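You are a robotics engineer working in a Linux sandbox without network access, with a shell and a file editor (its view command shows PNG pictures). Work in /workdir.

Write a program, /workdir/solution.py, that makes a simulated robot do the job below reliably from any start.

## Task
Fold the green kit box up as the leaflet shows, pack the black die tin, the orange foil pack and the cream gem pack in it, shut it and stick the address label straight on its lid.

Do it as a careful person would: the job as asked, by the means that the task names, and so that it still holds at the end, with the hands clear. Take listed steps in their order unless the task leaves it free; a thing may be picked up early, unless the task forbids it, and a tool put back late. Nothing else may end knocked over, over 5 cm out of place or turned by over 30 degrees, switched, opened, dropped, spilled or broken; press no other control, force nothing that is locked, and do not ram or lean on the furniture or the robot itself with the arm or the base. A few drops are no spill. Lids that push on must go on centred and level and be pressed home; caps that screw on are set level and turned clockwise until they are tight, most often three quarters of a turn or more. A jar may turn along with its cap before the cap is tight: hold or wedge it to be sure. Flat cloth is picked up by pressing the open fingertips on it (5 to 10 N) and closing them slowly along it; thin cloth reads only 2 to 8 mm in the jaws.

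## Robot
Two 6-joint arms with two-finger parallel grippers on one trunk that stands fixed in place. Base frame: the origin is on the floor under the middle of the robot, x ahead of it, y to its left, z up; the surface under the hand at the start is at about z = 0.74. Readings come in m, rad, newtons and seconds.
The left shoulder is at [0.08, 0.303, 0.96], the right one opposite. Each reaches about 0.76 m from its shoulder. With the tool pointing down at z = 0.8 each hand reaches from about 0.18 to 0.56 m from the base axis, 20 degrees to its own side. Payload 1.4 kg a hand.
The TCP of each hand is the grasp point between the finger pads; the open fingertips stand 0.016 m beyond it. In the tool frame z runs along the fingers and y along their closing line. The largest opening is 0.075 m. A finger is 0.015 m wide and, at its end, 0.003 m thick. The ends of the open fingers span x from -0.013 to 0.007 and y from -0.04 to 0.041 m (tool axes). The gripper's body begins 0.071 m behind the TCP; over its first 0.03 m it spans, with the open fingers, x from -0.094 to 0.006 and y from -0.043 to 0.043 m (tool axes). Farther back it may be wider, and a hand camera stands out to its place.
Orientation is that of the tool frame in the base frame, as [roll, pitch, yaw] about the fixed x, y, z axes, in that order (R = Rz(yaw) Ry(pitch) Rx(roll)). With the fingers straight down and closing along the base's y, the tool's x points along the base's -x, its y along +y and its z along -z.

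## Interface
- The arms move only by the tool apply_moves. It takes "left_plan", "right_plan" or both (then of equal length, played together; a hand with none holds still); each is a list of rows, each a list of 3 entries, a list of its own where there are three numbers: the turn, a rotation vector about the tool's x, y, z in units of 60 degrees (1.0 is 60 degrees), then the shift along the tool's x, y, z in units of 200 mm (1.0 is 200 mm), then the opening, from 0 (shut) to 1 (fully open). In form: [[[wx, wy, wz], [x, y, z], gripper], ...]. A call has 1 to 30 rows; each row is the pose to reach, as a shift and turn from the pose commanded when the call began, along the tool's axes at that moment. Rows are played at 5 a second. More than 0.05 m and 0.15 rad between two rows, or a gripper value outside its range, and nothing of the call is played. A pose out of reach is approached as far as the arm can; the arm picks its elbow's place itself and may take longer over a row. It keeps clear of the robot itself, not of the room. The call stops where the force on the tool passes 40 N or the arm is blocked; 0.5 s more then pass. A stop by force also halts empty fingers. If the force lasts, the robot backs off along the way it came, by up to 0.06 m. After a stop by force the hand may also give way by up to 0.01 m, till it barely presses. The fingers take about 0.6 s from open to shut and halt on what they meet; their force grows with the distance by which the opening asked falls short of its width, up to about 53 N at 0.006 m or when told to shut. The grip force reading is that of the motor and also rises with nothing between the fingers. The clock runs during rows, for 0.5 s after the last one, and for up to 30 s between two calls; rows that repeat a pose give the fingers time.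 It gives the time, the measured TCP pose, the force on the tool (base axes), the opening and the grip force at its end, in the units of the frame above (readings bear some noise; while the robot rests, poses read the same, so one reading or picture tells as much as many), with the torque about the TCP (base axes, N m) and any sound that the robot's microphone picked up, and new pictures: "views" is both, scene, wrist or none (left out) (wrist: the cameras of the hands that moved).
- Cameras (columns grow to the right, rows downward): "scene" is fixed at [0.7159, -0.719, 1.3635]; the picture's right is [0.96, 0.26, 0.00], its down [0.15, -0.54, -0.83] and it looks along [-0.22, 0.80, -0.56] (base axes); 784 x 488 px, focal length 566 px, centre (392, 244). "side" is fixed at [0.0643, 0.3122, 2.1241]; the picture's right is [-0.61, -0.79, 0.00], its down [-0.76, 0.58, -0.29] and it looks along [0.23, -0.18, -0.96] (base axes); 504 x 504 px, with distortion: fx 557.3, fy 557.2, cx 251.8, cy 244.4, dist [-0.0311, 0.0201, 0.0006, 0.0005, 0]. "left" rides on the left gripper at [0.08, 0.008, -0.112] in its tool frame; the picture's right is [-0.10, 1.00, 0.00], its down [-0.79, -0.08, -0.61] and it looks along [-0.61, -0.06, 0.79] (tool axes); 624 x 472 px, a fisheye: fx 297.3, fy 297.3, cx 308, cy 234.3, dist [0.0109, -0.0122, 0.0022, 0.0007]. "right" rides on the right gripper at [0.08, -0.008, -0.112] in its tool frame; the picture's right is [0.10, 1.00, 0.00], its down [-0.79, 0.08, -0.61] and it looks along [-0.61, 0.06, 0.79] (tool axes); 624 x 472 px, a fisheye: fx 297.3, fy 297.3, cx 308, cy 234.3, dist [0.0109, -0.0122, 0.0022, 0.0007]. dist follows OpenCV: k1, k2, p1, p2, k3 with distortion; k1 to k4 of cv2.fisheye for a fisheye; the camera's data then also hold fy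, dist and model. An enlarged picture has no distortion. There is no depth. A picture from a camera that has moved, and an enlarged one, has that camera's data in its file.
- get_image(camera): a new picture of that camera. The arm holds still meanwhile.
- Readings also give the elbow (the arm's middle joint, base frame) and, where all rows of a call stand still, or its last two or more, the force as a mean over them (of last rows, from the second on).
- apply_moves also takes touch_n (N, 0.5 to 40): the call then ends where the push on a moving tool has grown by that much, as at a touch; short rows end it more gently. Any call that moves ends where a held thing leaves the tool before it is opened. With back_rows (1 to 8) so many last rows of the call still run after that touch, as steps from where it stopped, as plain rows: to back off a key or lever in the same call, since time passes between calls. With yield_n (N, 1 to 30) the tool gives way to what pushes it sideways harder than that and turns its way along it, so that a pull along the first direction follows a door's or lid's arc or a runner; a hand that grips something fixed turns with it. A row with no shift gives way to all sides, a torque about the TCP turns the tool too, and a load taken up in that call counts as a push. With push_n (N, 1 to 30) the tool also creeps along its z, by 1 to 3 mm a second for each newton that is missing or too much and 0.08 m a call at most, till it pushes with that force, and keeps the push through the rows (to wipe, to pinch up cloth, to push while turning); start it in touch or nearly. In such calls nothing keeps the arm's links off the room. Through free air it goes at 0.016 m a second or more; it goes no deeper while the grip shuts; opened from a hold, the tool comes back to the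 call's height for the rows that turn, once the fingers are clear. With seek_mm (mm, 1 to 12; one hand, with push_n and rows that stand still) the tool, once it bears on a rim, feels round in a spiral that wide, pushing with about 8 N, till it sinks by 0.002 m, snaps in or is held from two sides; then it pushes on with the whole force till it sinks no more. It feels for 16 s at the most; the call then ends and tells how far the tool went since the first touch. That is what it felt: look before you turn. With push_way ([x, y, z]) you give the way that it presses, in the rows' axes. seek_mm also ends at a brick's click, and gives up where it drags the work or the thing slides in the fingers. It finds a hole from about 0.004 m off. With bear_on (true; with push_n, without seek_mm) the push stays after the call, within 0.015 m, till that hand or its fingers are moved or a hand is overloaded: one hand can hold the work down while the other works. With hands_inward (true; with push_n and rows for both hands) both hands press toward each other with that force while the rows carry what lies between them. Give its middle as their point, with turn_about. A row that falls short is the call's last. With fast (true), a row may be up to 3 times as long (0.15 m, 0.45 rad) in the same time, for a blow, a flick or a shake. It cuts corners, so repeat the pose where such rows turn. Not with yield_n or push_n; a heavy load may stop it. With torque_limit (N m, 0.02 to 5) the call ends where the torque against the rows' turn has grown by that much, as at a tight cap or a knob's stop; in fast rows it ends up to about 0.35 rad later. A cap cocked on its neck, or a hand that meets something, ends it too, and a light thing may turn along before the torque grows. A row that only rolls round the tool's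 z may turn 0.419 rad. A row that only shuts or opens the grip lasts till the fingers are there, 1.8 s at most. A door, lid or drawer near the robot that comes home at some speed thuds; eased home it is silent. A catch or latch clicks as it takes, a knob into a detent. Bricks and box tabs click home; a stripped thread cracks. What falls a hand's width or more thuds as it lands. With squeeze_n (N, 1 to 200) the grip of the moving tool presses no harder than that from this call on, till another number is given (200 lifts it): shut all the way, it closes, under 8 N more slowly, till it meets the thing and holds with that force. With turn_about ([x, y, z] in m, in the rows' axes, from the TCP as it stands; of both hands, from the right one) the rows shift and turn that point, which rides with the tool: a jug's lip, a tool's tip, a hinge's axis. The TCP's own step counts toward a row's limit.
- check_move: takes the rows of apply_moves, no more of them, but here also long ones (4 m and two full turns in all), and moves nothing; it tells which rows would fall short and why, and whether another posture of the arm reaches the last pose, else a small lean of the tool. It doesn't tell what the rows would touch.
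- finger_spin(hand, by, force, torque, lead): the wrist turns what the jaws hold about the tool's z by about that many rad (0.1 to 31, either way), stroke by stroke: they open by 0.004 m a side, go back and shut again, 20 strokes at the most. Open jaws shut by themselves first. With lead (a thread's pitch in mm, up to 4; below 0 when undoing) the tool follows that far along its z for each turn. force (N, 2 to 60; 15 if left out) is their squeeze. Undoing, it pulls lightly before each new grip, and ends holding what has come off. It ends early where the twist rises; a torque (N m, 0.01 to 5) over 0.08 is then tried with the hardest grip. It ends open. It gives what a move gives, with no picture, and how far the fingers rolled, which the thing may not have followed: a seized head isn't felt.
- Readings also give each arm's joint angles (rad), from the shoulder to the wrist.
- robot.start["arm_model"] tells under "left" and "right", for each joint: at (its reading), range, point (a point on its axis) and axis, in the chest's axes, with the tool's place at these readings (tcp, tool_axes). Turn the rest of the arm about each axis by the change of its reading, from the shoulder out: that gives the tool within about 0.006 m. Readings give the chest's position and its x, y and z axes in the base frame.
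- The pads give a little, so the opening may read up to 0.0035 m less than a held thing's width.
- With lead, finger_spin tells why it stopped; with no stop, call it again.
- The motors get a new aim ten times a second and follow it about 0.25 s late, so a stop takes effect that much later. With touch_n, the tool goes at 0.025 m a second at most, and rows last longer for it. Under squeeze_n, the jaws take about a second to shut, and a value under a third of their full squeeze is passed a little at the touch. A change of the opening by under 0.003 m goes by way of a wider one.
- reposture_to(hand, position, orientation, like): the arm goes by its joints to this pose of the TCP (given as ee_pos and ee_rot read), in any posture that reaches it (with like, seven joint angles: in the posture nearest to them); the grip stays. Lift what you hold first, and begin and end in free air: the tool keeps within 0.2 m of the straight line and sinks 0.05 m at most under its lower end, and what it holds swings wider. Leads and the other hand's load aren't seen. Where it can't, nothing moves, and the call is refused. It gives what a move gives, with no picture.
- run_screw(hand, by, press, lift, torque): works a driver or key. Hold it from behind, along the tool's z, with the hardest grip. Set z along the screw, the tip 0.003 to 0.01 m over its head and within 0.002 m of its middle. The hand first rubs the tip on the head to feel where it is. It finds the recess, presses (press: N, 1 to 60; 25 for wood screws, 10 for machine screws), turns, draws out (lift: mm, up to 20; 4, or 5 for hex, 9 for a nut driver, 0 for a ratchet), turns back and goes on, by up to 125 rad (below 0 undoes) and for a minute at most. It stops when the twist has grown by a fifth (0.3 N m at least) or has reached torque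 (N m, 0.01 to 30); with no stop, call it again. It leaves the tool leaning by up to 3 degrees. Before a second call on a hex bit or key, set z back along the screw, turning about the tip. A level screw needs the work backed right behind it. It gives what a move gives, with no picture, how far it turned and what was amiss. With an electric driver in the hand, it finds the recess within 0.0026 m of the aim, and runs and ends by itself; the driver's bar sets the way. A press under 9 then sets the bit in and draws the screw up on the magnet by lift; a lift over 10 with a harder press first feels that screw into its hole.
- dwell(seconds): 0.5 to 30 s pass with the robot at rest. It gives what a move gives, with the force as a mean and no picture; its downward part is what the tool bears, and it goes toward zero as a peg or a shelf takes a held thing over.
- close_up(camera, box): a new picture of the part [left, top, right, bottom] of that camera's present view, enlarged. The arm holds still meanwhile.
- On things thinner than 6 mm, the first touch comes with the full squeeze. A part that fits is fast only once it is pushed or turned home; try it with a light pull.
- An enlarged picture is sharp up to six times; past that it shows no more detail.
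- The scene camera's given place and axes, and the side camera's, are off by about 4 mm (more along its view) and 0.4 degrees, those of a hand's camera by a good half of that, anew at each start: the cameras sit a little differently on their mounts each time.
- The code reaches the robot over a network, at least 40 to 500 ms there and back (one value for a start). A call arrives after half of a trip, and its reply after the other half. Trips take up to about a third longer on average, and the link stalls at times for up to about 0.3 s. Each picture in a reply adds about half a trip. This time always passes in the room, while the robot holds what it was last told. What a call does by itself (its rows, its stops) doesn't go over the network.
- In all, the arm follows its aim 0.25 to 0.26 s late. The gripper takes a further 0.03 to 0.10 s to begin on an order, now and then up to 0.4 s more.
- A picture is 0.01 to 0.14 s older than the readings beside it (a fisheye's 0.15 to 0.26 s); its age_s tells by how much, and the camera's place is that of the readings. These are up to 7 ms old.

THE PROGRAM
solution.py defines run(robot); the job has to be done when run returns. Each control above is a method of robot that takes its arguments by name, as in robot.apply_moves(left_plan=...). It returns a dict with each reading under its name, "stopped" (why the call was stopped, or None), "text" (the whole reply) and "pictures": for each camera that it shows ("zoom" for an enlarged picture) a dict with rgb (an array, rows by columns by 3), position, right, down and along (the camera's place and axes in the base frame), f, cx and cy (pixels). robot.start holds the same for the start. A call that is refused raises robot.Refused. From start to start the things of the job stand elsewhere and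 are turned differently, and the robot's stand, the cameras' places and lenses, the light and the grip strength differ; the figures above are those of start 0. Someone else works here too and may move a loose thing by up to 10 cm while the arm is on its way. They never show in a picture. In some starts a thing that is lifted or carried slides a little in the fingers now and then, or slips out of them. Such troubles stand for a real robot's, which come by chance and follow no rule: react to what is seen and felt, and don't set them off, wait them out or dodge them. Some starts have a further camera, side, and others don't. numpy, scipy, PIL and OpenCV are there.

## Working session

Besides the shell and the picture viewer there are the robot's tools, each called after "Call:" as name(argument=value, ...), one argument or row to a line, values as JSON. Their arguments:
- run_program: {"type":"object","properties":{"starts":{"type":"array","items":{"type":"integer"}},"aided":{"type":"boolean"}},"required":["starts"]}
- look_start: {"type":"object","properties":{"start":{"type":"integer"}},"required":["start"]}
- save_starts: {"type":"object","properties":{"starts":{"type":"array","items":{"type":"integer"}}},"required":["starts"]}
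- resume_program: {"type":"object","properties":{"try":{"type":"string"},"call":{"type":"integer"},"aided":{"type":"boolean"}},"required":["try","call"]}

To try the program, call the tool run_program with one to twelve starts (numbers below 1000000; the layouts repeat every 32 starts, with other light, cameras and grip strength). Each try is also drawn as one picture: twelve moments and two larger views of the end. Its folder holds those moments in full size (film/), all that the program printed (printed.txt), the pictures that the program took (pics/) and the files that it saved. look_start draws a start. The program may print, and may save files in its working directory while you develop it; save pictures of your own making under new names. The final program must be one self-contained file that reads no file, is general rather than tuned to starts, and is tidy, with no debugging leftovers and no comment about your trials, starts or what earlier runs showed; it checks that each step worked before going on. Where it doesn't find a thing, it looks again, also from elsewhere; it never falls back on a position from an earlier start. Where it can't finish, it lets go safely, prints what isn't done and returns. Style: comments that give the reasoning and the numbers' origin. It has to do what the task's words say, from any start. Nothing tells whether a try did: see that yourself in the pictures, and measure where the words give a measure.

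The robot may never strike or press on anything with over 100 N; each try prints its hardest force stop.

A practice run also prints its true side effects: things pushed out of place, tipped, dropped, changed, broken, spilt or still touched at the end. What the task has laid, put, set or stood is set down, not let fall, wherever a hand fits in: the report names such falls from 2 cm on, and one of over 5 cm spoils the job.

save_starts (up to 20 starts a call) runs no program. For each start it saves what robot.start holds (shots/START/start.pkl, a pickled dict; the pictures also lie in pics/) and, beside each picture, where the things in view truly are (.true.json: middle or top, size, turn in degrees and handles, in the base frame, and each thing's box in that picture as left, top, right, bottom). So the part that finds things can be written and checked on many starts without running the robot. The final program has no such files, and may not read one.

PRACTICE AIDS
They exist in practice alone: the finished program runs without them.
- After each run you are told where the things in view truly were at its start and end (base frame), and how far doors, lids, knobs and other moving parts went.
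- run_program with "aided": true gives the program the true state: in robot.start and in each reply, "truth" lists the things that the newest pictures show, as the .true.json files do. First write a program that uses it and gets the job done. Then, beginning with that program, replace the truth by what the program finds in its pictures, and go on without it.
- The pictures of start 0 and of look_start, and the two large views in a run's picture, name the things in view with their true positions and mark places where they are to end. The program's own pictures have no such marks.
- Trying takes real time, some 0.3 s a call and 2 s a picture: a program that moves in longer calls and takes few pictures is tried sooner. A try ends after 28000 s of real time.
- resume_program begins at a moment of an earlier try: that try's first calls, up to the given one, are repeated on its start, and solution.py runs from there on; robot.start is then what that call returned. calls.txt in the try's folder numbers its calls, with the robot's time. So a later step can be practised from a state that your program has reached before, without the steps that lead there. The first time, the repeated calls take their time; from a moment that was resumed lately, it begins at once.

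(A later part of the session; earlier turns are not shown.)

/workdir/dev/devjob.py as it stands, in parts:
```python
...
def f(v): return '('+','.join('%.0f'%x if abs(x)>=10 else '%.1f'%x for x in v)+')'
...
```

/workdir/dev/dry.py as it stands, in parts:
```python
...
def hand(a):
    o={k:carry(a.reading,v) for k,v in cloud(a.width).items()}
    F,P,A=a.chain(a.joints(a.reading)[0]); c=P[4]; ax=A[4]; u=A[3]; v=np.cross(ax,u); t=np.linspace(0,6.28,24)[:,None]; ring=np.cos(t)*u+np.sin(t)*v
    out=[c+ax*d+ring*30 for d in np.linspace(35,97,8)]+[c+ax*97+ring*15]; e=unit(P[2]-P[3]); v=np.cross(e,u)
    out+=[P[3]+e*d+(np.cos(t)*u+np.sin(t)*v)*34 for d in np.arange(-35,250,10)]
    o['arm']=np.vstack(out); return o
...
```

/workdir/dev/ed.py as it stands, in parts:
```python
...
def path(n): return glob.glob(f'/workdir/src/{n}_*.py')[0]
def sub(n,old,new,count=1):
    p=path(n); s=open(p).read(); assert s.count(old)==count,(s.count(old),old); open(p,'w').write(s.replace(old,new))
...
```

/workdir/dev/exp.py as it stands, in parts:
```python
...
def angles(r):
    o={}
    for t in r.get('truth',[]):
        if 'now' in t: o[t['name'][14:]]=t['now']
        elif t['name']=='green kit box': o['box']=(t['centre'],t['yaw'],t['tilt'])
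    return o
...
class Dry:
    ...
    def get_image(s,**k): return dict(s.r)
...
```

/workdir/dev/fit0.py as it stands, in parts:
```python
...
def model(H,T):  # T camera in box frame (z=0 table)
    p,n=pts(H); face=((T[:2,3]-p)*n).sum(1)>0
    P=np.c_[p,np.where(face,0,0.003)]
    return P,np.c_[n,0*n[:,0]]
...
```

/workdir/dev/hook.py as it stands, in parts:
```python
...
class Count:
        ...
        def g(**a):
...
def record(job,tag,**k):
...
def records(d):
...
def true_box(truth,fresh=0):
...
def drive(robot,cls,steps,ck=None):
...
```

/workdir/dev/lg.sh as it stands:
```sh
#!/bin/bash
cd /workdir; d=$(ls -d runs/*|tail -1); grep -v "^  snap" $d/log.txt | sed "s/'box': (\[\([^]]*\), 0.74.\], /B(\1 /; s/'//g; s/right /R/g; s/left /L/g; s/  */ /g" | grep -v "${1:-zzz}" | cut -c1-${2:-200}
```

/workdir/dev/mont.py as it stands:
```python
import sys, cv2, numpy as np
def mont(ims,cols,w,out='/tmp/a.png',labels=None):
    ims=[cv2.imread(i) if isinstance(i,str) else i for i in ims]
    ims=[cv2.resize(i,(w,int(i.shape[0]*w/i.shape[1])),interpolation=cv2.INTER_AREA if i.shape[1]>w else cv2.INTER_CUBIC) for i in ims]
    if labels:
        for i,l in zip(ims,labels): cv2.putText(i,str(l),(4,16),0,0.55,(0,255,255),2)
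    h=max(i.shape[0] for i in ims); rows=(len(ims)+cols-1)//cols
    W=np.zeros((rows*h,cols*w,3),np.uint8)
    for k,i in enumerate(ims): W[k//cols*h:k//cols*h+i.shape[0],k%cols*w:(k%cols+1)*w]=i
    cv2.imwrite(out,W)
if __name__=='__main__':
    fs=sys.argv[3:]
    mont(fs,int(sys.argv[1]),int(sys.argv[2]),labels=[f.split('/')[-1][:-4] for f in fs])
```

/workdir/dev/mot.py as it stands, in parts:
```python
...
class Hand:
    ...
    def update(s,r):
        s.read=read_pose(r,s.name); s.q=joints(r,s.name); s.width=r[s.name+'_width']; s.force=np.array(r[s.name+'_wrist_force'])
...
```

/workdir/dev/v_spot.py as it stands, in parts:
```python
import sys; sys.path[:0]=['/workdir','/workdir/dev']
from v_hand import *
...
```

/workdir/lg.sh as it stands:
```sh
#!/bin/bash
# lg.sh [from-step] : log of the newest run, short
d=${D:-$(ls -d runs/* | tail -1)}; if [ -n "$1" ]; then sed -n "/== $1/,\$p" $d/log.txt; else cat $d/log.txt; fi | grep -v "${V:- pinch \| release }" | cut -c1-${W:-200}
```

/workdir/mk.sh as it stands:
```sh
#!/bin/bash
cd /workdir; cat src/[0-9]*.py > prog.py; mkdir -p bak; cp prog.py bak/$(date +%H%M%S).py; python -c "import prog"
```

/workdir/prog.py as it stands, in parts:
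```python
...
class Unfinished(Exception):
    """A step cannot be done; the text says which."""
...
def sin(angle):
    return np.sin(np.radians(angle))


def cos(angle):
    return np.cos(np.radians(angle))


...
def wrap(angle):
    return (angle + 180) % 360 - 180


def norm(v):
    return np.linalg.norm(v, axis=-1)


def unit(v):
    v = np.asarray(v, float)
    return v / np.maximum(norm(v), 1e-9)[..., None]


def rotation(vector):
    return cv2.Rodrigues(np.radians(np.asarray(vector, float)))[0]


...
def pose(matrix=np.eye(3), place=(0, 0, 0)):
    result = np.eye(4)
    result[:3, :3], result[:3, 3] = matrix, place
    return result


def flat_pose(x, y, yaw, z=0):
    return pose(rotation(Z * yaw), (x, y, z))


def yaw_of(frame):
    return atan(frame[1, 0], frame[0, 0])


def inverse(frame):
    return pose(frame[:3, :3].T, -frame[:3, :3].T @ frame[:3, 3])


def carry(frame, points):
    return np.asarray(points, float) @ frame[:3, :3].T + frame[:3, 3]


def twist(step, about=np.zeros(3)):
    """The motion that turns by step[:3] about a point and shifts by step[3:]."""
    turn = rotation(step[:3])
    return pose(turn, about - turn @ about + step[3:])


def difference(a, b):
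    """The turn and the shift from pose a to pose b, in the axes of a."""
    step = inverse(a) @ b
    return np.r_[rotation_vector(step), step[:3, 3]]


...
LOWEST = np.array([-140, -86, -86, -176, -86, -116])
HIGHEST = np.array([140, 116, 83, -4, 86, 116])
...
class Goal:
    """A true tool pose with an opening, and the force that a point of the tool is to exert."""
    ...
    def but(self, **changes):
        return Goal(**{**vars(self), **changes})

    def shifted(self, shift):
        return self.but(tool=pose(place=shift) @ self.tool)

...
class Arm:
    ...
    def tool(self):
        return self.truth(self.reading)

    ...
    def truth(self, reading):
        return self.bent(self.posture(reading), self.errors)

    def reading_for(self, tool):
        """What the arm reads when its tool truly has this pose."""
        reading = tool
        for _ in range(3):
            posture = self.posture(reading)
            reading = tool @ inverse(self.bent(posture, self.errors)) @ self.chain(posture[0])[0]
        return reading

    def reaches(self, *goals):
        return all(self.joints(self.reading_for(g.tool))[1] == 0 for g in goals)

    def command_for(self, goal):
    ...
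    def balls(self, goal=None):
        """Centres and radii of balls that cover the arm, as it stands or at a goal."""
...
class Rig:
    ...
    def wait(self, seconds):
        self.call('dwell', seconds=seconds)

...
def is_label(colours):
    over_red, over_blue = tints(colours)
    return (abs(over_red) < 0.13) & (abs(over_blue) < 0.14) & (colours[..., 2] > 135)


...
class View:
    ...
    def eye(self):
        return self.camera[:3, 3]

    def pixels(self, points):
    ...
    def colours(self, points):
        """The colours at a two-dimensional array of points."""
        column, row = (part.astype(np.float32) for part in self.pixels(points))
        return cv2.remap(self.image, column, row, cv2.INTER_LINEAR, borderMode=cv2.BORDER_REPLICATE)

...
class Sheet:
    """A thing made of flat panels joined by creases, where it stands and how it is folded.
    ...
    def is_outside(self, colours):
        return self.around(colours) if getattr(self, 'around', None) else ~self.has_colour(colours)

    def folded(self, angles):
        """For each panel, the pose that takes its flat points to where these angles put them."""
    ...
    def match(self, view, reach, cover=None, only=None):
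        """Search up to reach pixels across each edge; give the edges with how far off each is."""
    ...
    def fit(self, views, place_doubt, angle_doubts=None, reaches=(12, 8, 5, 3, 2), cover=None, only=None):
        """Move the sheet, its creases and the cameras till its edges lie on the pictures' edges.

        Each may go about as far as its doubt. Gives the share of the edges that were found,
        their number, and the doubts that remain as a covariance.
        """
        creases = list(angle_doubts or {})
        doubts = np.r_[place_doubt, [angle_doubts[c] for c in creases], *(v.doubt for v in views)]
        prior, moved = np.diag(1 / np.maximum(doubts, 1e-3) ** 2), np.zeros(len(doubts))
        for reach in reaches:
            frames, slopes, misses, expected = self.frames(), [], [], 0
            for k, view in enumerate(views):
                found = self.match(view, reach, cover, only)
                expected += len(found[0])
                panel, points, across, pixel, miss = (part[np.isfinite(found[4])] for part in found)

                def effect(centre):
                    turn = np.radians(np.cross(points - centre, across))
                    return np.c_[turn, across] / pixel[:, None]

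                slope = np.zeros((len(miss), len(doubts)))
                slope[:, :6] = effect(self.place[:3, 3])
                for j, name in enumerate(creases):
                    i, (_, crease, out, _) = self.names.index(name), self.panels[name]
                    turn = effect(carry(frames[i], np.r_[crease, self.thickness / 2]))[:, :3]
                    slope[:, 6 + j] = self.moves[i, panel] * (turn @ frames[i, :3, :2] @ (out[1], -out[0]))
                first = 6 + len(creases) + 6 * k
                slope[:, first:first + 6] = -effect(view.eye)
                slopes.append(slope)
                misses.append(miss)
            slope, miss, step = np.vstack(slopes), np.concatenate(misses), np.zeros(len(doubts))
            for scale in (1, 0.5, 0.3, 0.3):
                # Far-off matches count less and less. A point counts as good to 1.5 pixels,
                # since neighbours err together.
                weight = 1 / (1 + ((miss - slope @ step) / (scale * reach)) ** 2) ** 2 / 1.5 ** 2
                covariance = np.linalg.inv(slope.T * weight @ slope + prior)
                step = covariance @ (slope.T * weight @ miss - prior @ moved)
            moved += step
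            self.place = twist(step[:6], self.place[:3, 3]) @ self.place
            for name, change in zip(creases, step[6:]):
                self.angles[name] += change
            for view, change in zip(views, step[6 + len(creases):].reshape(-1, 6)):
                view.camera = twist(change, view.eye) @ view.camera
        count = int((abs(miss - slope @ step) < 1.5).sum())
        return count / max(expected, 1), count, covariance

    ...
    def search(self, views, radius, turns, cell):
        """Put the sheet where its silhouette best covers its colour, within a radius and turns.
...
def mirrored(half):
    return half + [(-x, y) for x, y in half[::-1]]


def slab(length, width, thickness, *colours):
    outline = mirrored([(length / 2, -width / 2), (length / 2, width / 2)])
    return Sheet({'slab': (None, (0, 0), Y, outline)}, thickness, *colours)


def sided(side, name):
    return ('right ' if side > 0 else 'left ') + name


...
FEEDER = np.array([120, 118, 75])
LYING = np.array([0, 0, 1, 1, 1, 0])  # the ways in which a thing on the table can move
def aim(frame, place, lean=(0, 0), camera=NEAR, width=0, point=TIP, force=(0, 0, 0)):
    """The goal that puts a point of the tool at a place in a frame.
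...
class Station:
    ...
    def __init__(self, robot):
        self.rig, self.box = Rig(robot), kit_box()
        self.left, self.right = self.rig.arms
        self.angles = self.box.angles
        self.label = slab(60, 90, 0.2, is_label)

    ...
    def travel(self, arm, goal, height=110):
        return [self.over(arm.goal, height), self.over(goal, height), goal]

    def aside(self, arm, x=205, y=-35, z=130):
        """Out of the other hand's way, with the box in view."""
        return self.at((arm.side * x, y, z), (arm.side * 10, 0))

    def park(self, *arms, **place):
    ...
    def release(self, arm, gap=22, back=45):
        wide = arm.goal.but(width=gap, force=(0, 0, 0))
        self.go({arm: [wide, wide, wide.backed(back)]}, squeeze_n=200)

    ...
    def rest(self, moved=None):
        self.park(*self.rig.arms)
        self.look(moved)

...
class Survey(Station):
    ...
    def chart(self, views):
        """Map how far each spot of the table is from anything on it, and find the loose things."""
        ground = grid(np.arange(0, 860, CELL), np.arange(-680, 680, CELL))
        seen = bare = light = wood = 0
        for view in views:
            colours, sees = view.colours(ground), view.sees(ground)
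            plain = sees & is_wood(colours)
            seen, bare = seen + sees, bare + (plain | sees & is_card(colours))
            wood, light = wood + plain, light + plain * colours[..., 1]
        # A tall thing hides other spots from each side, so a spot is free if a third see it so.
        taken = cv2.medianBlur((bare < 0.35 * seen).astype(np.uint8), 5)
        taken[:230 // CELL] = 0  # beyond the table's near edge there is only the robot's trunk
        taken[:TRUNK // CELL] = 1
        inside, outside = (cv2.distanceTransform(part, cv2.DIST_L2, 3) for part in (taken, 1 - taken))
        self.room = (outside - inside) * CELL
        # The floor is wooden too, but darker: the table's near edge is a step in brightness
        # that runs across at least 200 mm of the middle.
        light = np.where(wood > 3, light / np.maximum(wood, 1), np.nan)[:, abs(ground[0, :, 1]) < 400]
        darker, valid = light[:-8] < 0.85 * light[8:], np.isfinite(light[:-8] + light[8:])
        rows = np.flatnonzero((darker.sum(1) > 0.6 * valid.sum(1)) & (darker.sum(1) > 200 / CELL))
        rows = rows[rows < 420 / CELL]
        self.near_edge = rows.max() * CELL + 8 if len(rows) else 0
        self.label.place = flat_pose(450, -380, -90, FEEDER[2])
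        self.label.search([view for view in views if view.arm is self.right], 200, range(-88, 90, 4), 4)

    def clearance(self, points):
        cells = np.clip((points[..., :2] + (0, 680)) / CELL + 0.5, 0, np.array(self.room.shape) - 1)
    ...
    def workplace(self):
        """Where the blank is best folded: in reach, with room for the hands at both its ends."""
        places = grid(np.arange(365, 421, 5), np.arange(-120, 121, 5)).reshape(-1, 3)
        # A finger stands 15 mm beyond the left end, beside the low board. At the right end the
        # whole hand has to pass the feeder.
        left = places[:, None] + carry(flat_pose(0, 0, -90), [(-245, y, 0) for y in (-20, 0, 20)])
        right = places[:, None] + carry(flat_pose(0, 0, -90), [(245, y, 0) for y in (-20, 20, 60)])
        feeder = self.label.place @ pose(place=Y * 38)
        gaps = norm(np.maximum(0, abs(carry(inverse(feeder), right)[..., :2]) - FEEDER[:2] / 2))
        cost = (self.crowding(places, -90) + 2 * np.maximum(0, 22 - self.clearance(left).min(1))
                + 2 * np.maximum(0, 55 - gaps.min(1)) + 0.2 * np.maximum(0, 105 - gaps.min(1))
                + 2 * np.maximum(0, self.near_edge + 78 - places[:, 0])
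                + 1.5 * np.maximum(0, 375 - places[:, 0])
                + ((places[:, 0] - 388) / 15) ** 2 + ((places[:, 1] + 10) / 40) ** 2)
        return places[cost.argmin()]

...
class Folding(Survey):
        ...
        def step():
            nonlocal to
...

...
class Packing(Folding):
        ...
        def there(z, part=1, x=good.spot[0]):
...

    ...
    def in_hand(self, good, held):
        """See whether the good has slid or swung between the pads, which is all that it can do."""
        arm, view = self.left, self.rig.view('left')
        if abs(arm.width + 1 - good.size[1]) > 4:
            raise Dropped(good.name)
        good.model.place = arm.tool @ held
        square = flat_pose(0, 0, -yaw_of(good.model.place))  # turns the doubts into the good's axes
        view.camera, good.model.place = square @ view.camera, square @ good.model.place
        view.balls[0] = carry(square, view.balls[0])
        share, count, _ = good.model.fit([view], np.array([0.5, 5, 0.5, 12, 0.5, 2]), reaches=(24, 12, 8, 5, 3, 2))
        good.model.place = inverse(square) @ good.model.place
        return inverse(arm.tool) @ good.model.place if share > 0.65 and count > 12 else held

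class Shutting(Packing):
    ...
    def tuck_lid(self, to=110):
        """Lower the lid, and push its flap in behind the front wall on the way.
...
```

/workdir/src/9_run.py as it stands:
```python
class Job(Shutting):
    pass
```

```bash
cd /workdir && cat dev/ed.py && cat > /tmp/e.py <<'E'
import sys; sys.path.insert(0,'/workdir/dev')
from ed import *
sub(3,"self.around(colours) if getattr(self, 'around', None) else","self.around(colours) if self.around else")
sub(3,"slope[:, :6] = effect(self.place[:3, 3])","slope[:, :6] = effect(self.place[:3, 3]) @ np.kron(np.eye(2), self.place[:3, :3])")
sub(3,"self.place = twist(step[:6], self.place[:3, 3]) @ self.place","self.place = self.place @ twist(step[:6])")
sub(3,"""Each may go about as far as its doubt. Gives the share of the edges that were found,
        their number, and the doubts that remain as a covariance.""","""Each may go about as far as its doubt, the sheet's being turns and shifts in its own axes.
        Gives the share of the edges that were found, their number, and the covariance left.""")
sub(3,'''def sided(side, name):''','''def address_label():
    """90 by 60 mm, with y toward the end that is peeled last. It bends in thirds."""
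    return Sheet({name: (parent, (0, y), Y, mirrored([(30, y), (30, y + 30)])) for name, parent, y in (
        ('held', None, -45), ('middle', 'held', -15), ('free', 'middle', 15))}, 0.2, is_label)


def sided(side, name):''')
sub(3,"(colours[..., 2] > 135)","(colours[..., 2] > 110)")
sub(4,"self.label = slab(60, 90, 0.2, is_label)","self.label = address_label()")
sub(2,'''    def reaches(self, *goals):
        return all(self.joints(self.reading_for(g.tool))[1] == 0 for g in goals)
''','''    def reaches(self, *goals, spare=0):
        """Whether these goals are in reach, with so many degrees to spare in each joint."""
        postures = (self.joints(self.reading_for(goal.tool)) for goal in goals)
        return all(excess == 0 and np.minimum(joints - LOWEST, HIGHEST - joints).min() >= spare
                   for joints, excess in postures)
''')
sub(6,'''        square = flat_pose(0, 0, -yaw_of(good.model.place))  # turns the doubts into the good's axes
        view.camera, good.model.place = square @ view.camera, square @ good.model.place
        view.balls[0] = carry(square, view.balls[0])
''','')
sub(6,'''        good.model.place = inverse(square) @ good.model.place
''','')
E
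python /tmp/e.py; cat > src/8_label.py <<'E'

LID_MIDDLE = flat_pose(0, 7, 90, 70.5)  # the label's place on the shut lid, in the box's frame
LAYING = 30  # the slope of the label's held end while the rest is laid down


class Labelling(Shutting):
    """Peeling the label off its feeder and laying it on the lid, with the right hand."""

    def stick_label(self):
        for _ in range(4):
            self.find_label()
            held = self.peel_label(*self.plan_peel())
            held = self.label_in_hand(held)
            if held is not None:
                self.lay_label(held)
                return
            self.release(self.right)
        raise Unfinished('the label does not stay in the fingers')

    def find_label(self):
        arm, label = self.right, self.label
        for x, y in (self.feeder[:2, 3], (430, -300), (430, -450), (340, -370)):
            back = unit(arm.foot - (x, y, 0))
            self.go({arm: self.travel(arm, aim(np.eye(4), (x, y, 180) - back * 45, (0, 0), back), 150)}, rest=1)
            view = self.rig.view('right')
            label.place, label.around = flat_pose(x, y, -90, FEEDER[2]), None
            label.angles.update(middle=0, free=0)
            score = label.search([view], 150, range(-88, 90, 4), 3)
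            share, count, _ = label.fit([view], LYING * 6, reaches=(10, 6, 4, 3, 2))
            if score > 0.4 and share > 0.6 and count > 25:
                self.feeder = label.place
                return
        raise Unfinished('the label is nowhere to be seen')

    @staticmethod
    def holding(frame, held, slope, y, z, width=0):
        """The goal at which the label's held third has this slope and its crease this place."""
        return Goal(frame @ pose(rotation(-X * slope), (0, y, z)) @ pose(place=Y * 15) @ inverse(held), width)

    def plan_peel(self):
        """Choose a hold that is in reach at the feeder and at the lid: the label's pose in the tool.

        Where the feeder allows only the camera's other side, the box has to be turned to suit.
        """
        for _ in range(5):
            lid = self.box.place @ LID_MIDDLE
            for camera, slope, swing in ((-X, 50, 0), (-X, 50, 15), (-X, 50, 30), (-X, 50, -15), (-X, 58, 15),
                                         (-X, 58, 30), (X, 50, 0), (X, 50, -15), (X, 58, 0), (X, 58, -15)):
                held = inverse(aim(np.eye(4), (0, -28, 0), (swing, -90), camera).tool)
                if self.right.reaches(
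                        *(self.holding(self.feeder, held, slope, *spot) for spot in ((-48, 20), (-22, -11), (7, 80))),
                        *(self.holding(lid, held, LAYING, *spot) for spot in ((-5, 55), (-15, 0), (-45, 5))), spare=6):
                    return held, slope
            self.turn_box(-15)
        raise Unfinished('the label is out of reach')

    def turn_box(self, turn):
        """Push the front wall's left end: the box then turns about a point right of its middle."""
        def at(angle, clear=0, force=0):
            frame = self.box.place @ twist(np.r_[Z * angle, 0, 0, 0], X * 45)
            return aim(frame, (-80, -66 - clear, 45), (-15, -12), -X, force=Y * force)

        self.park(self.right)
        self.go({self.left: self.travel(self.left, at(0, 14))})
        self.go({self.left: [at(0)] + [at(angle, 0, 2) for angle in np.linspace(0, turn, 4)] + [at(turn, 20)]}, step=8)
        self.box.place = self.box.place @ twist(np.r_[Z * turn, 0, 0, 0], X * 45)
        self.rest()

    def peel_label(self, held, slope):
        """Straddle the end that overhangs the feeder, bend it up as the jaws shut, and lift it off."""
        def at(y, z, width=0):
            return self.holding(self.feeder, held, slope, y, z, width)

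        def peeled(length, more=0):
            return at(length - 15 - length * cos(slope), length * sin(slope) + more)

        arm = self.right
        self.go({arm: self.travel(arm, at(-48, 20, 38), 150)}, squeeze_n=200)
        self.go({arm: [at(-22, -11, 38)]}, step=10)
        self.go({arm: [at(-20, -7, 24), at(-17.5, -2, 10), at(-15, 0), at(-15, 0)]})
        self.go({arm: [peeled(30), peeled(60), peeled(60, 35)]}, step=6)
        return held

    def label_in_hand(self, held):
        """Bring the label over the lid and see how it hangs in the jaws; None if it is not there."""
        arm, label = self.right, self.label
        self.go({arm: self.travel(arm, self.holding(self.box.place @ LID_MIDDLE, held, LAYING, -5, 65), 160)})
        for place in ((-125, 5, 150), (-90, -10, 170)):
            self.go({self.left: [self.at(place, (-15, 0))]}, rest=2)
            views = [self.rig.view('left'), self.rig.view('scene')]
            label.place = arm.tool @ held
            label.angles.update(middle=-7, free=-3)
            share, count, _ = label.fit(views, np.array([2, 1, 5, 6, 6, 1.5]), {'middle': 5, 'free': 3},
                                        (20, 12, 8, 5, 3, 2))
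            if share > 0.6 and count > 25:
                return inverse(arm.tool) @ label.place
        return None

    def lay_label(self, held):
        """Touch down its free end, lay it, and hold it with the other hand while the jaws slide out."""
        arm, helper, lid = self.right, self.left, self.box.place @ LID_MIDDLE
        end = carry(self.label.folded(self.label.angles)['free'], (0, 45, 0))
        _, y, z = (0, 45, 0) - rotation(-X * LAYING) @ (end + Y * 15)

        def at(y, z, width=0):
            return self.holding(lid, held, LAYING, y, z, width)

        self.go({arm: [at(y, z + 12)]}, rest=2)
        self.go({arm: [at(y, z - 1), at(-15, 1)]}, step=5)
        self.press_label(0, 8)
        self.go({arm: [at(-15, 1, 12)]}, rest=2)
        self.go({arm: [at(-45, 5, 12)]}, step=6)
        self.go({arm: [at(-60, 60, 12), self.aside(arm)]})
        for _ in range(2):
            for x, y in ((0, -32), (-16, -28), (16, -28), (16, 30), (-16, 30)):
                self.press_label(x, y)
            self.rest()
            if self.label_lies_flat():
                return
        raise Unfinished('the label does not lie flat and straight on the lid')

    def press_label(self, x, y):
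        arm = self.left
        goal = self.at(carry(LID_MIDDLE, (x, y, 0)), (-20, 0))
        self.go({arm: self.travel(arm, goal.shifted(Z * 20), 92)})
        self.go({arm: [goal.shifted(Z * 3), goal.but(force=-Z * 9)]}, step=6, rest=2)

    def label_lies_flat(self):
        label, lid = self.label, self.box.place @ LID_MIDDLE
        label.place = lid
        label.angles.update(middle=0, free=0)
        share, _, _ = label.fit(self.views(), np.array([4, 1, 5, 6, 6, 1]), {'middle': 4, 'free': 4})
        off = difference(lid, label.place)
        return share > 0.6 and norm(off[:3]) < 6 and norm(off[3:]) < 15
E
sed -i 's/class Job(Shutting)/class Job(Labelling)/' src/9_run.py
python - <<'E'
import sys; sys.path.insert(0,'/workdir/dev')
from ed import *
sub(4,"range(-88, 90, 4), 4)\n","range(-88, 90, 4), 4)\n        self.feeder = self.label.place\n")
sub(4,"feeder = self.label.place @ pose(place=Y * 38)","feeder = self.feeder @ pose(place=Y * 38)")
E
cat >> dev/devjob.py <<'E'
    def ltr(s):
        s.rig.robot.get_image(camera='scene'); t=s.rig.robot.truth.get('address label'); B,_=true_box(s.rig.robot.truth,s.rig.robot.n)
        if t['n']<s.rig.robot.n or B is None: return 'unseen'
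        return 'truth inbox '+f(carry(inverse(B),np.array(t['centre'])*1000-Z*740))+' yaw %.1f tilt %s z %s'%(wrap(t['yaw']-yaw_of(B)),t['tilt'],f(np.array(t['foot_top_z'])*1000-740))
    def fitlog(s):
        L=s.label
        def fit(views,*a,**k):
            record(s,'label',views=views,lplace=L.place); r=Sheet.fit(L,views,*a,**k); Q=inverse(s.box.place)@L.place
            print(' label',s.rig.robot.n,'%.2f %d'%r[:2],'inbox',f([*Q[:3,3],yaw_of(Q)]),f(list(L.angles.values())),s.ltr()); return r
        L.fit=fit
    def stick_label(s):
        s.fitlog()
        try: super().stick_label()
        finally: del s.label.fit
    def plan_peel(s):
        h,sl=super().plan_peel(); print('peel',sl,f(h[:3,0])); return h,sl
    def label_in_hand(s,held):
        h=super().label_in_hand(held); print(' held',None if h is None else f(difference(held,h))); return h
E
cat > solution.py <<'E'
import sys; sys.path[:0]=['/workdir','/workdir/dev']
from devjob import *
class D(Dev):
    def go(s,paths,**k):
        n=sys._getframe(1).f_code.co_name; k['_frame']=sys._getframe(1)
        super().go(paths,**k)
        if n in('peel_label','lay_label'): print('    ',s.ltr()); s.rig.view('right' if n=='peel_label' else 'left')
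    def fix(s): s.feeder=s.label.place; s.label=address_label(); s.box.around=None
def run(robot): drive(robot,D,['fix','stick_label'],'/workdir/runs/078_start0/tuck_lid.pkl')
E
./mk.sh && echo ok
```

```text
"""edit helpers: method(file,name,text) replaces a whole method; sub(file,old,new) must match once"""
import re,glob
def path(n): return glob.glob(f'/workdir/src/{n}_*.py')[0]
def sub(n,old,new,count=1):
    p=path(n); s=open(p).read(); assert s.count(old)==count,(s.count(old),old); open(p,'w').write(s.replace(old,new))
def method(n,name,text):
    p=path(n); s=open(p).read(); m=re.search(rf'^    def {name}\(.*?(?=^    def |^    @|^\S|\Z)',s,re.S|re.M); assert m,name
    tail=re.search(r'\n*\Z',m[0])[0]
    open(p,'w').write(s[:m.start()]+(text.strip('\n')+tail if text else tail[2:])+s[m.end():])
ok
```

Call:
resume_program(
  try="078_start0",
  call=443,
  aided=true,
)

```text
start 0: the program ran to its end; ended at 725 s after 41 calls; force stops 1, the hardest at 45 N; side effects: none; picture: runs/079_start0/film.png
truly, at the start (base frame, m): green kit box middle [0.503, 0.025, 0.741], turned 60.0 degrees; black die tin middle [0.539, 0.431, 0.757], turned -96.0 degrees; green kit box inside top [0.5, 0.027, 0.743], turned 60.0 degrees; orange foil pack middle [0.446, 0.447, 0.758], turned -100.0 degrees; cream gem pack middle [0.357, 0.462, 0.757], turned -103.0 degrees; address label middle [0.499, -0.299, 0.815], turned -83.0 degrees; green kit box right lid wing middle [0.393, 0.217, 0.741], turned to 0.0 degrees (shut 90.0, open 0.0); kit goods board middle [0.446, 0.447, 0.744], turned -100.0 degrees; green kit box tuck flap middle [0.259, 0.164, 0.741], turned to -0.0 degrees (shut 90.0, open 0.0); green kit box right back ear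 middle [0.482, 0.178, 0.741], turned to 0.0 degrees (shut 90.0, open 0.0); green kit box lid middle [0.338, 0.119, 0.741], turned to 0.0 degrees (shut 90.0, open 0.0); label feeder middle [0.537, -0.294, 0.777], turned -83.0 degrees; green kit box left inner wall middle [0.4, -0.156, 0.741], turned to 0.0 degrees (shut 90.0, open 0.0); green kit box back wall middle [0.419, 0.072, 0.741], turned to -0.0 degrees (shut 90.0, open 0.0); green kit box left wall top middle [0.418, -0.124, 0.741], turned to 0.0 degrees (shut 90.0, open 0.0); green kit box right inner wall middle [0.606, 0.205, 0.741], turned to 0.0 degrees (shut 90.0, open 0.0)
truly, at the end (base frame, m): green kit box middle [0.386, 0.02, 0.741], turned -86.0 degrees; black die tin middle [0.369, -0.008, 0.751], turned 95.0 degrees; green kit box inside top [0.39, 0.02, 0.743], turned -86.0 degrees; orange foil pack middle [0.426, 0.004, 0.752], turned 93.0 degrees; cream gem pack middle [0.37, 0.069, 0.751], turned -176.0 degrees; address label middle [0.528, -0.293, 0.816], turned -50.0 degrees; label feeder middle [0.537, -0.294, 0.777], turned -83.0 degrees; green kit box left wall top middle [0.38, 0.115, 0.811], turned to 85.4 degrees (shut 90.0, open 0.0); green kit box left lid wing middle [0.386, 0.107, 0.783], turned to 89.3 degrees (shut 90.0, open 0.0); green kit box left inner wall middle [0.38, 0.111, 0.777], turned to 94.0 degrees (shut 90.0, open 0.0); green kit box left outer wall middle [0.379, 0.118, 0.776], turned to 89.6 degrees (shut 90.0, open 0.0); green kit box lid middle [0.392, 0.02, 0.809], turned to 95.0 degrees (shut 90.0, open 0.0); green kit box left front ear middle [0.344, 0.112, 0.776], turned to 89.5 degrees (shut 90.0, open 0.0); green kit box tuck flap middle [0.33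, 0.016, 0.776], turned to 84.2 degrees (shut 90.0, open 0.0); green kit box front wall middle [0.323, 0.015, 0.776], turned to 87.5 degrees (shut 90.0, open 0.0); green kit box back wall middle [0.45, 0.024, 0.776], turned to 86.6 degrees (shut 90.0, open 0.0)
truly, parts that move: green kit box right lid wing turns from 90 (shut) to 0 (open) degrees: 0 at the start, 0 to 159.9 on the way, 91.5 at the end; green kit box tuck flap turns from 90 (shut) to 0 (open) degrees: -0 at the start, -0.1 to 117.7 on the way, 84.2 at the end; green kit box right back ear turns from 90 (shut) to 0 (open) degrees: 0 at the start, 0 to 89.7 on the way, 89.5 at the end; green kit box lid turns from 90 (shut) to 0 (open) degrees: 0 at the start, -6 to 95 on the way, 95 at the end; green kit box left inner wall turns from 90 (shut) to 0 (open) degrees: 0 at the start, 0 to 94 on the way, 94 at the end; green kit box back wall turns from 90 (shut) to 0 (open) degrees: -0 at the start, -0 to 88.8 on the way, 86.6 at the end; green kit box left wall top turns from 90 (shut) to 0 (open) degrees: 0 at the start, 0 to 85.8 on the way, 85.4 at the end; green kit box right inner wall turns from 90 (shut) to 0 (open) degrees: 0 at the start, 0 to 94.2 on the way, 94.2 at the end
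```

```bash
cd /workdir && ./lg.sh; ls runs/079_start0/pics | grep png | tail -22 | tr '\n' ' '
```

```text
== fix call 443 t 0
  . 444 find_label R (328,135,180) e(3.1,34,2.2) r15 F(0,-9,-4) w0.0
 label 445 0.48 29 inbox (324,145,75,3.4) (0.0,0.0) truth inbox (326,90,75) yaw 3.0 tilt 0 z (74,76)
  . 447 find_label R (308,80,180) e(-0.8,-0.2,-2.5) r1 F(0,9,1) w0.0
 label 448 0.77 46 inbox (324,71,75,2.5) (0.0,0.0) truth inbox (326,90,75) yaw 3.0 tilt 0 z (74,76)
peel 50 (-1.0,0.0,0.0)
  . 450 peel_label R (326,14,105) e(-1.7,-1.5,1.7) r1 F(1,-0,3) w38.1
     truth inbox (326,90,75) yaw 3.0 tilt 0 z (74,76)
  . 453 peel_label R (325,40,74) e(-0.7,-2.6,-0.9) r1 F(-0,-3,1) w38.1
     truth inbox (326,90,75) yaw 3.0 tilt 0 z (74,76)
  . 456 peel_label R (325,47,85) e(0.2,-0.8,-0.8) r0 F(0,-0,-3) w0.0
     truth inbox (326,90,75) yaw 3.0 tilt 0 z (74,76)
  . 459 peel_label R (324,69,166) e(0.2,-0.5,-0.7) r0 F(-0,-0,-3) w0.0
     truth inbox (326,90,75) yaw 3.0 tilt 0 z (74,76)
  . 462 label_in_hand R (16,7,142) e(0.4,0.9,-1.2) r1 F(1,-0,2) w0.0
  . 463 label_in_hand L (-125,5,150) e(-1.2,0.3,-0.5) r1 F(-2,-3,-0) w0.0
 label 465 0.00 0 inbox (-7.6,7.9,127,89) (-7.0,-3.0) truth inbox (326,90,75) yaw 3.0 tilt 0 z (74,76)
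  . 467 label_in_hand L (-90,-10,170) e(-1.1,0.1,-0.9) r0 F(-0,-0,-1) w0.0
 label 469 0.00 0 inbox (-7.6,7.8,126,89) (-7.0,-3.0) truth inbox (326,90,75) yaw 3.0 tilt 0 z (74,76)
 held None
  . 472 find_label R (327,116,180) e(1,24,-3.8) r9 F(0,-3,-3) w0.0
 label 473 0.48 29 inbox (329,108,75,2.0) (0.0,0.0) truth inbox (326,90,75) yaw 3.0 tilt 0 z (74,76)
  . 475 find_label R (308,80,180) e(-0.7,2.7,0.1) r0 F(0,6,2) w0.0
 label 476 0.97 58 inbox (324,83,75,2.4) (0.0,0.0) truth inbox (326,90,75) yaw 3.0 tilt 0 z (74,76)
peel 50 (-1.0,0.0,0.0)
  . 478 peel_label R (327,26,105) e(-2.2,-0.8,1.5) r0 F(1,1,-0) w37.7
     truth inbox (326,90,75) yaw 3.0 tilt 0 z (74,76)
  . 481 peel_label R (326,52,74) e(-0.7,-1.6,-0.5) r0 F(0,-3,2) w37.7
     truth inbox (326,90,75) yaw 3.0 tilt 0 z (74,76)
  ! 484 ['stopped in row 3 (right hand): the force on the tool passed its limit at 45 N (the readings are from after the stop); the commanded pose is now the measured one']
  STOP peel_label 1789 Blocked('stopped in row 3 (right hand): the force on the tool passed its limit at 45 N (the readings are from after the stop); the commanded pose is n
  . 484 peel_label R (325,59,85) e(-1.3,-2.5,-2.2) r1 F(1,2,-2) w0.0
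FAILED Blocked('stopped in row 3 (right hand): the force on the tool passed its limit at 45 N (the readings are from after the stop); the commanded pose is now the measured one') ['stick_label:61', 's
== failed call 484 t 725
508_scene.png 509_right.png 511_scene.png 512_right.png 514_scene.png 515_right.png 517_scene.png 518_right.png 521_left.png 522_scene.png 523_scene.png 525_left.png 526_scene.png 527_scene.png 530_right.png 531_scene.png 533_right.png 534_scene.png 536_scene.png 537_right.png 539_scene.png 540_right.png 
```

```bash
cd /workdir && sed -n 1,40p dev/v_hand.py | head -30; cat > dev/v_label.py <<'E'
from hook import *
def overlay(v,sh,scale=3,half=90):
    im=np.clip(v.lens['rgb'],0,255).astype(np.uint8); x,y=v.pixels(sh.place[:3,3]); x0,y0=int(np.clip(x-half,0,im.shape[1]-2*half)),int(np.clip(y-half*.75,0,im.shape[0]-1.5*half))
    a=cv2.resize(im[y0:y0+int(1.5*half),x0:x0+2*half],None,fx=scale,fy=scale,interpolation=cv2.INTER_CUBIC)
    p,P,ac,px,m=sh.match(v,3)
    for q,mm in zip(P,m):
        u,w=v.pixels(q); cv2.circle(a,(int((u-x0+.5)*scale),int((w-y0+.5)*scale)),2,(0,200,255) if np.isfinite(mm) else (255,0,0),-1)
    return a
if __name__=='__main__':
    out=[]
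    for r in records(sys.argv[1]):
        if r['tag']=='label' and str(r['n']) in sys.argv[2:]:
            for v in r['views']:
                L=address_label(); L.place=r['lplace']; out.append(overlay(v,L,2,110))
    while len(out)%3: out.append(0*out[0])
    cv2.imwrite('/tmp/a.png',np.vstack([np.hstack(out[i:i+3]) for i in range(0,len(out),3)])[...,::-1])
E
cd dev && python v_label.py ../runs/079_start0 445 448 476
```

```text
import sys; sys.path[:0]=['/workdir','/workdir/dev']
from hook import *; from mont import mont
def draw(im,v,m,reach=4,cover=None):
    panel,points,across,pixel,miss=m.match(v,reach,cover); u,w=v.pixels(points)
    for a,b,k in zip(u,w,miss): cv2.circle(im,(int((a+.5)*2*16),int((b+.5)*2*16)),24,(0,255,255) if abs(k)<1.5 else (255,0,255),-1,cv2.LINE_AA,4)
def big(v): return cv2.resize(np.clip(v.lens['rgb'][...,::-1]*1.3,0,255).astype(np.uint8),None,fx=2,fy=2)
if __name__=='__main__':
    d=sys.argv[1]; job=pickle.load(open(d+'/failed.pkl','rb'))[0]; ims=[]; G={g.name:g for g in kit_goods()}
    for r in records(d):
        job.box.place=r['place']; job.angles.update(r['angles']); v=r['views'][0]
        if r['tag']=='good':
            g=G[r['good']]; g.model.place=r['gplace']; job.spot_good(g,r['views'],r['radius']); im=big(v); draw(im,v,g.model)
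        else:
            job.track(r['views'],r['moved']); im=big(v); draw(im,v,job.box)
        ims.append(im)
    mont(ims,3,660)
```

View /tmp/a.png

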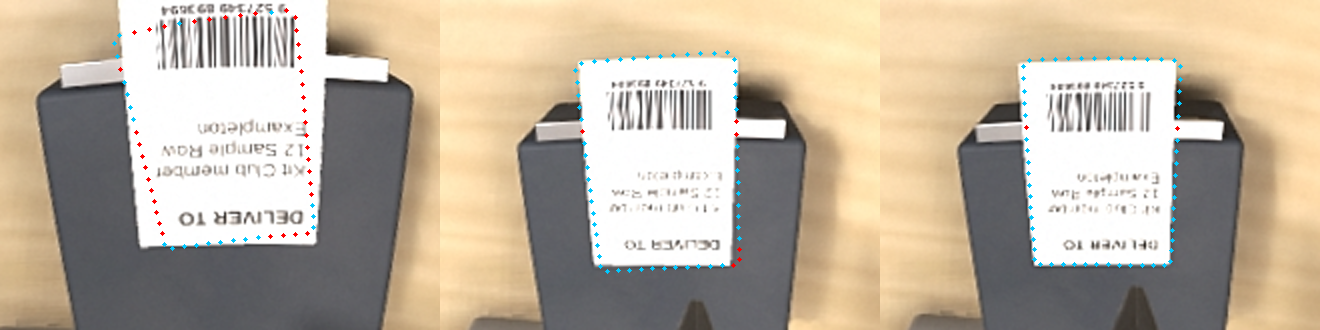

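```bash
cd /workdir/dev && tail -42 ../runs/079_start0/calls.txt | head -8 | cut -c1-200; python - <<'E'
from hook import *
for r in records('../runs/079_start0'):
    if r['tag']=='label' and r['n'] in(445,448,473,476):
        a=r['arms'][1]; v=r['views'][0]; print(r['n'],'cmd-read',difference(a.command,a.reading),'goal-tool',difference(a.goal.tool,a.tool),'age',v.lens.get('age_s'),'q',a.joints(a.reading)[0],a.joints(a.command),a.joints(a.reading_for(a.goal.tool))[1])
E
```

```text
443 684.0 s get_image
444 686.5 s apply_moves
445 686.7 s get_image
446 687.0 s get_image
447 688.7 s apply_moves
448 688.8 s get_image
449 689.1 s get_image
450 693.1 s apply_moves
445 cmd-read [  0.4  -8.7  -0.  -36.7  -2.3  -0. ] goal-tool [ -0.3 -15.5   0.2 -33.   -0.3  -2.2] age 0.213 q [ -0.6  59.1 -65.9 -12.    2.4   3.9] (array([ -0.6,  58.5, -63.8,  -4.8,   2.2,   4.1]), np.float64(0.0)) 32.896874475310064
448 cmd-read [-0.2  1.1  0.1  1.6  1.2  1.9] goal-tool [-0.1  1.1  0.1  1.4  1.1  1.7] age 0.205 q [  1.8  47.3 -42.1  -7.1   2.3   3.9] (array([  1.7,  46.2, -40.8,  -8.5,   2.2,   4.1]), np.float64(0.0)) 0.0
473 cmd-read [  0.2  -5.   -0.1 -23.9  -0.4   4.1] goal-tool [ -0.1  -8.9  -0.  -21.6   1.2   3.6] age 0.212 q [ -0.5  55.9 -58.5  -9.5   2.3   3.9] (array([ -0.6,  54.3, -55.7,  -5.6,   2.2,   4.1]), np.float64(0.0)) 19.702750509090556
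476 cmd-read [-0.1  0.2  0.1 -2.2  0.9  0. ] goal-tool [-0.1  0.2  0.1 -2.2  1.  -0.2] age 0.204 q [  1.7  47.4 -42.8  -7.4   2.3   3.9] (array([  1.7,  46.2, -40.8,  -8.5,   2.2,   4.1]), np.float64(0.0)) 0.0
```

```bash
cd /workdir && cat > solution.py <<'E'
import sys; sys.path[:0]=['/workdir','/workdir/dev']
from devjob import *
class D(Dev):
    def fix(s):
        s.feeder=s.label.place; s.label=address_label(); s.box.around=None; arm=s.right; print(s.feeder[:3,3])
        call=s.rig.call
        def c(control,**a):
            r=call(control,**a); print(control,[l[:200] for l in r['text'].split('\n') if not l.startswith(('left','chest','truth','right_e','right_f','right_g','right_wi'))]); return r
        s.rig.call=c
        for x,y in(s.feeder[:2,3],(430,-300)):
            back = unit(arm.foot - (x, y, 0))
            s.go({arm: s.travel(arm, aim(np.eye(4), (x, y, 180) - back * 45, (0, 0), back), 150)}, rest=1)
            for k in range(3):
                s.rig.view('right'); print(difference(arm.command,arm.reading),arm.joints(arm.reading)[0],arm.joints(arm.command)[0])
            s.rig.wait(1); s.rig.view('right'); print(difference(arm.command,arm.reading))
        del s.rig.call
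def run(robot): drive(robot,D,['fix'],'/workdir/runs/078_start0/tuck_lid.pkl')
E
```

```text
(no output)
```

Call:
resume_program(
  try="078_start0",
  call=443,
  aided=true,
)

```text
start 0: the program ran to its end; ended at 693 s after 12 calls; force stops 0; side effects: none; picture: runs/080_start0/film.png
truly, at the start (base frame, m): green kit box middle [0.503, 0.025, 0.741], turned 60.0 degrees; black die tin middle [0.539, 0.431, 0.757], turned -96.0 degrees; green kit box inside top [0.5, 0.027, 0.743], turned 60.0 degrees; orange foil pack middle [0.446, 0.447, 0.758], turned -100.0 degrees; cream gem pack middle [0.357, 0.462, 0.757], turned -103.0 degrees; address label middle [0.499, -0.299, 0.815], turned -83.0 degrees; green kit box right lid wing middle [0.393, 0.217, 0.741], turned to 0.0 degrees (shut 90.0, open 0.0); kit goods board middle [0.446, 0.447, 0.744], turned -100.0 degrees; green kit box tuck flap middle [0.259, 0.164, 0.741], turned to -0.0 degrees (shut 90.0, open 0.0); green kit box right back ear middle [0.482, 0.178, 0.741], turned to 0.0 degrees (shut 90.0, open 0.0); green kit box lid middle [0.338, 0.119, 0.741], turned to 0.0 degrees (shut 90.0, open 0.0); label feeder middle [0.537, -0.294, 0.777], turned -83.0 degrees; green kit box left inner wall middle [0.4, -0.156, 0.741], turned to 0.0 degrees (shut 90.0, open 0.0); green kit box back wall middle [0.419, 0.072, 0.741], turned to -0.0 degrees (shut 90.0, open 0.0); green kit box left wall top middle [0.418, -0.124, 0.741], turned to 0.0 degrees (shut 90.0, open 0.0); green kit box right inner wall middle [0.606, 0.205, 0.741], turned to 0.0 degrees (shut 90.0, open 0.0)
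truly, at the end (base frame, m): address label middle [0.499, -0.299, 0.815], turned -83.0 degrees; green kit box left wall top middle [0.38, 0.115, 0.811], turned to 85.4 degrees (shut 90.0, open 0.0); green kit box left front ear middle [0.344, 0.112, 0.776], turned to 89.5 degrees (shut 90.0, open 0.0); green kit box left outer wall middle [0.379, 0.118, 0.776], turned to 89.6 degrees (shut 90.0, open 0.0); green kit box left inner wall middle [0.38, 0.111, 0.777], turned to 94.0 degrees (shut 90.0, open 0.0); green kit box left lid wing middle [0.386, 0.107, 0.783], turned to 89.3 degrees (shut 90.0, open 0.0); label feeder middle [0.537, -0.294, 0.777], turned -83.0 degrees; green kit box lid middle [0.392, 0.02, 0.809], turned to 95.0 degrees (shut 90.0, open 0.0); green kit box tuck flap middle [0.33, 0.016, 0.776], turned to 84.2 degrees (shut 90.0, open 0.0); green kit box front wall middle [0.323, 0.015, 0.776], turned to 87.5 degrees (shut 90.0, open 0.0); green kit box back wall middle [0.45, 0.024, 0.776], turned to 86.6 degrees (shut 90.0, open 0.0); green kit box right wall top middle [0.393, -0.075, 0.811], turned to 85.2 degrees (shut 90.0, open 0.0); green kit box right outer wall middle [0.393, -0.078, 0.776], turned to 89.6 degrees (shut 90.0, open 0.0); green kit box right lid wing middle [0.398, -0.066, 0.783], turned to 91.5 degrees (shut 90.0, open 0.0); green kit box right inner wall middle [0.393, -0.071, 0.777], turned to 94.2 degrees (shut 90.0, open 0.0); kit goods board middle [0.446, 0.447, 0.744], turned -100.0 degrees
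truly, parts that move: green kit box right lid wing turns from 90 (shut) to 0 (open) degrees: 0 at the start, 0 to 91.5 on the way, 91.5 at the end; green kit box tuck flap turns from 90 (shut) to 0 (open) degrees: -0 at the start, -0 to 84.2 on the way, 84.2 at the end; green kit box right back ear turns from 90 (shut) to 0 (open) degrees: 0 at the start, 0 to 89.5 on the way, 89.5 at the end; green kit box lid turns from 90 (shut) to 0 (open) degrees: 0 at the start, 0 to 95 on the way, 95 at the end; green kit box left inner wall turns from 90 (shut) to 0 (open) degrees: 0 at the start, 0 to 94 on the way, 94 at the end; green kit box back wall turns from 90 (shut) to 0 (open) degrees: -0 at the start, -0 to 86.6 on the way, 86.6 at the end; green kit box left wall top turns from 90 (shut) to 0 (open) degrees: 0 at the start, 0 to 85.4 on the way, 85.4 at the end; green kit box right inner wall turns from 90 (shut) to 0 (open) degrees: 0 at the start, 0 to 94.2 on the way, 94.2 at the end
```

```bash
cd /workdir && W=420 ./lg.sh; python dev/mont.py 4 400 $(ls runs/080_start0/pics/*_right.png | tail -8)
```

```text
[ 486. -316.   75.]
apply_moves ['clock: 686.5', 'right_wrist_force: [-8.7, -0.5, -4.3]', 'right_mean force: [-4.31, 0.1, -2.21]', 'right_joint angles: [-0.01, 1.033, 0.0, 0.419, 1.374, 1.529, -0.068]', "right joints allow a turn about the tool's z of: [2.094, -1.92]"]
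  . 444 fix R (328,135,180) e(3.1,34,2.2) r15 F(0,-9,-4) w0.0
[  0.4  -8.7  -0.  -36.7  -2.3  -0. ] [ -0.6  59.1 -65.9 -12.    2.4   3.9] [ -0.6  58.5 -63.8  -4.8   2.2   4.1]
[  0.5 -10.1  -0.1 -42.5  -2.8   0. ] [ -0.6  59.2 -66.  -13.3   2.4   3.9] [ -0.6  58.5 -63.8  -4.8   2.2   4.1]
[  0.5  -9.9  -0.1 -42.9  -2.9   2.7] [ -0.6  59.7 -66.5 -13.2   2.4   3.9] [ -0.6  58.5 -63.8  -4.8   2.2   4.1]
dwell ['clock: 688.9', 'right_wrist_force: [-7.7, 0.4, -4.1]', 'right_mean force: [-8.07, 0.39, -4.78]', 'right_joint angles: [-0.01, 1.038, 0.0, 0.415, 1.333, 1.529, -0.068]']
[  0.5 -10.3  -0.1 -44.   -3.1   1.7]
apply_moves ['clock: 690.7', 'right_wrist_force: [7.9, -0.4, 0.6]', 'right_mean force: [5.84, 0.1, 0.16]', 'right_joint angles: [0.031, 0.826, 0.0, 0.838, 1.442, 1.532, -0.068]', "right joints allow a turn about the tool's z of: [2.094, -1.92]"]
  . 450 fix R (308,80,180) e(-1,-0.6,-2.3) r1 F(1,8,1) w0.0
[-0.1  1.3  0.   2.4  1.5  1.7] [  1.8  47.2 -41.9  -7.1   2.2   3.9] [  1.7  46.2 -40.8  -8.5   2.2   4.1]
[-0.   0.5  0.  -0.1  1.5  0.1] [  1.8  47.  -42.1  -7.5   2.2   3.9] [  1.7  46.2 -40.8  -8.5   2.2   4.1]
[-0.   0.5  0.  -0.4  1.5  0.2] [  1.8  47.  -42.1  -7.5   2.2   3.9] [  1.7  46.2 -40.8  -8.5   2.2   4.1]
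dwell ['clock: 693.0', 'right_wrist_force: [8.1, 0.0, 1.5]', 'right_mean force: [7.75, -0.07, 1.42]', 'right_joint angles: [0.031, 0.82, 0.0, 0.843, 1.436, 1.532, -0.068]']
[-0.   0.6  0.   0.5  1.2  1.3]
== fix call 455 t 693
```

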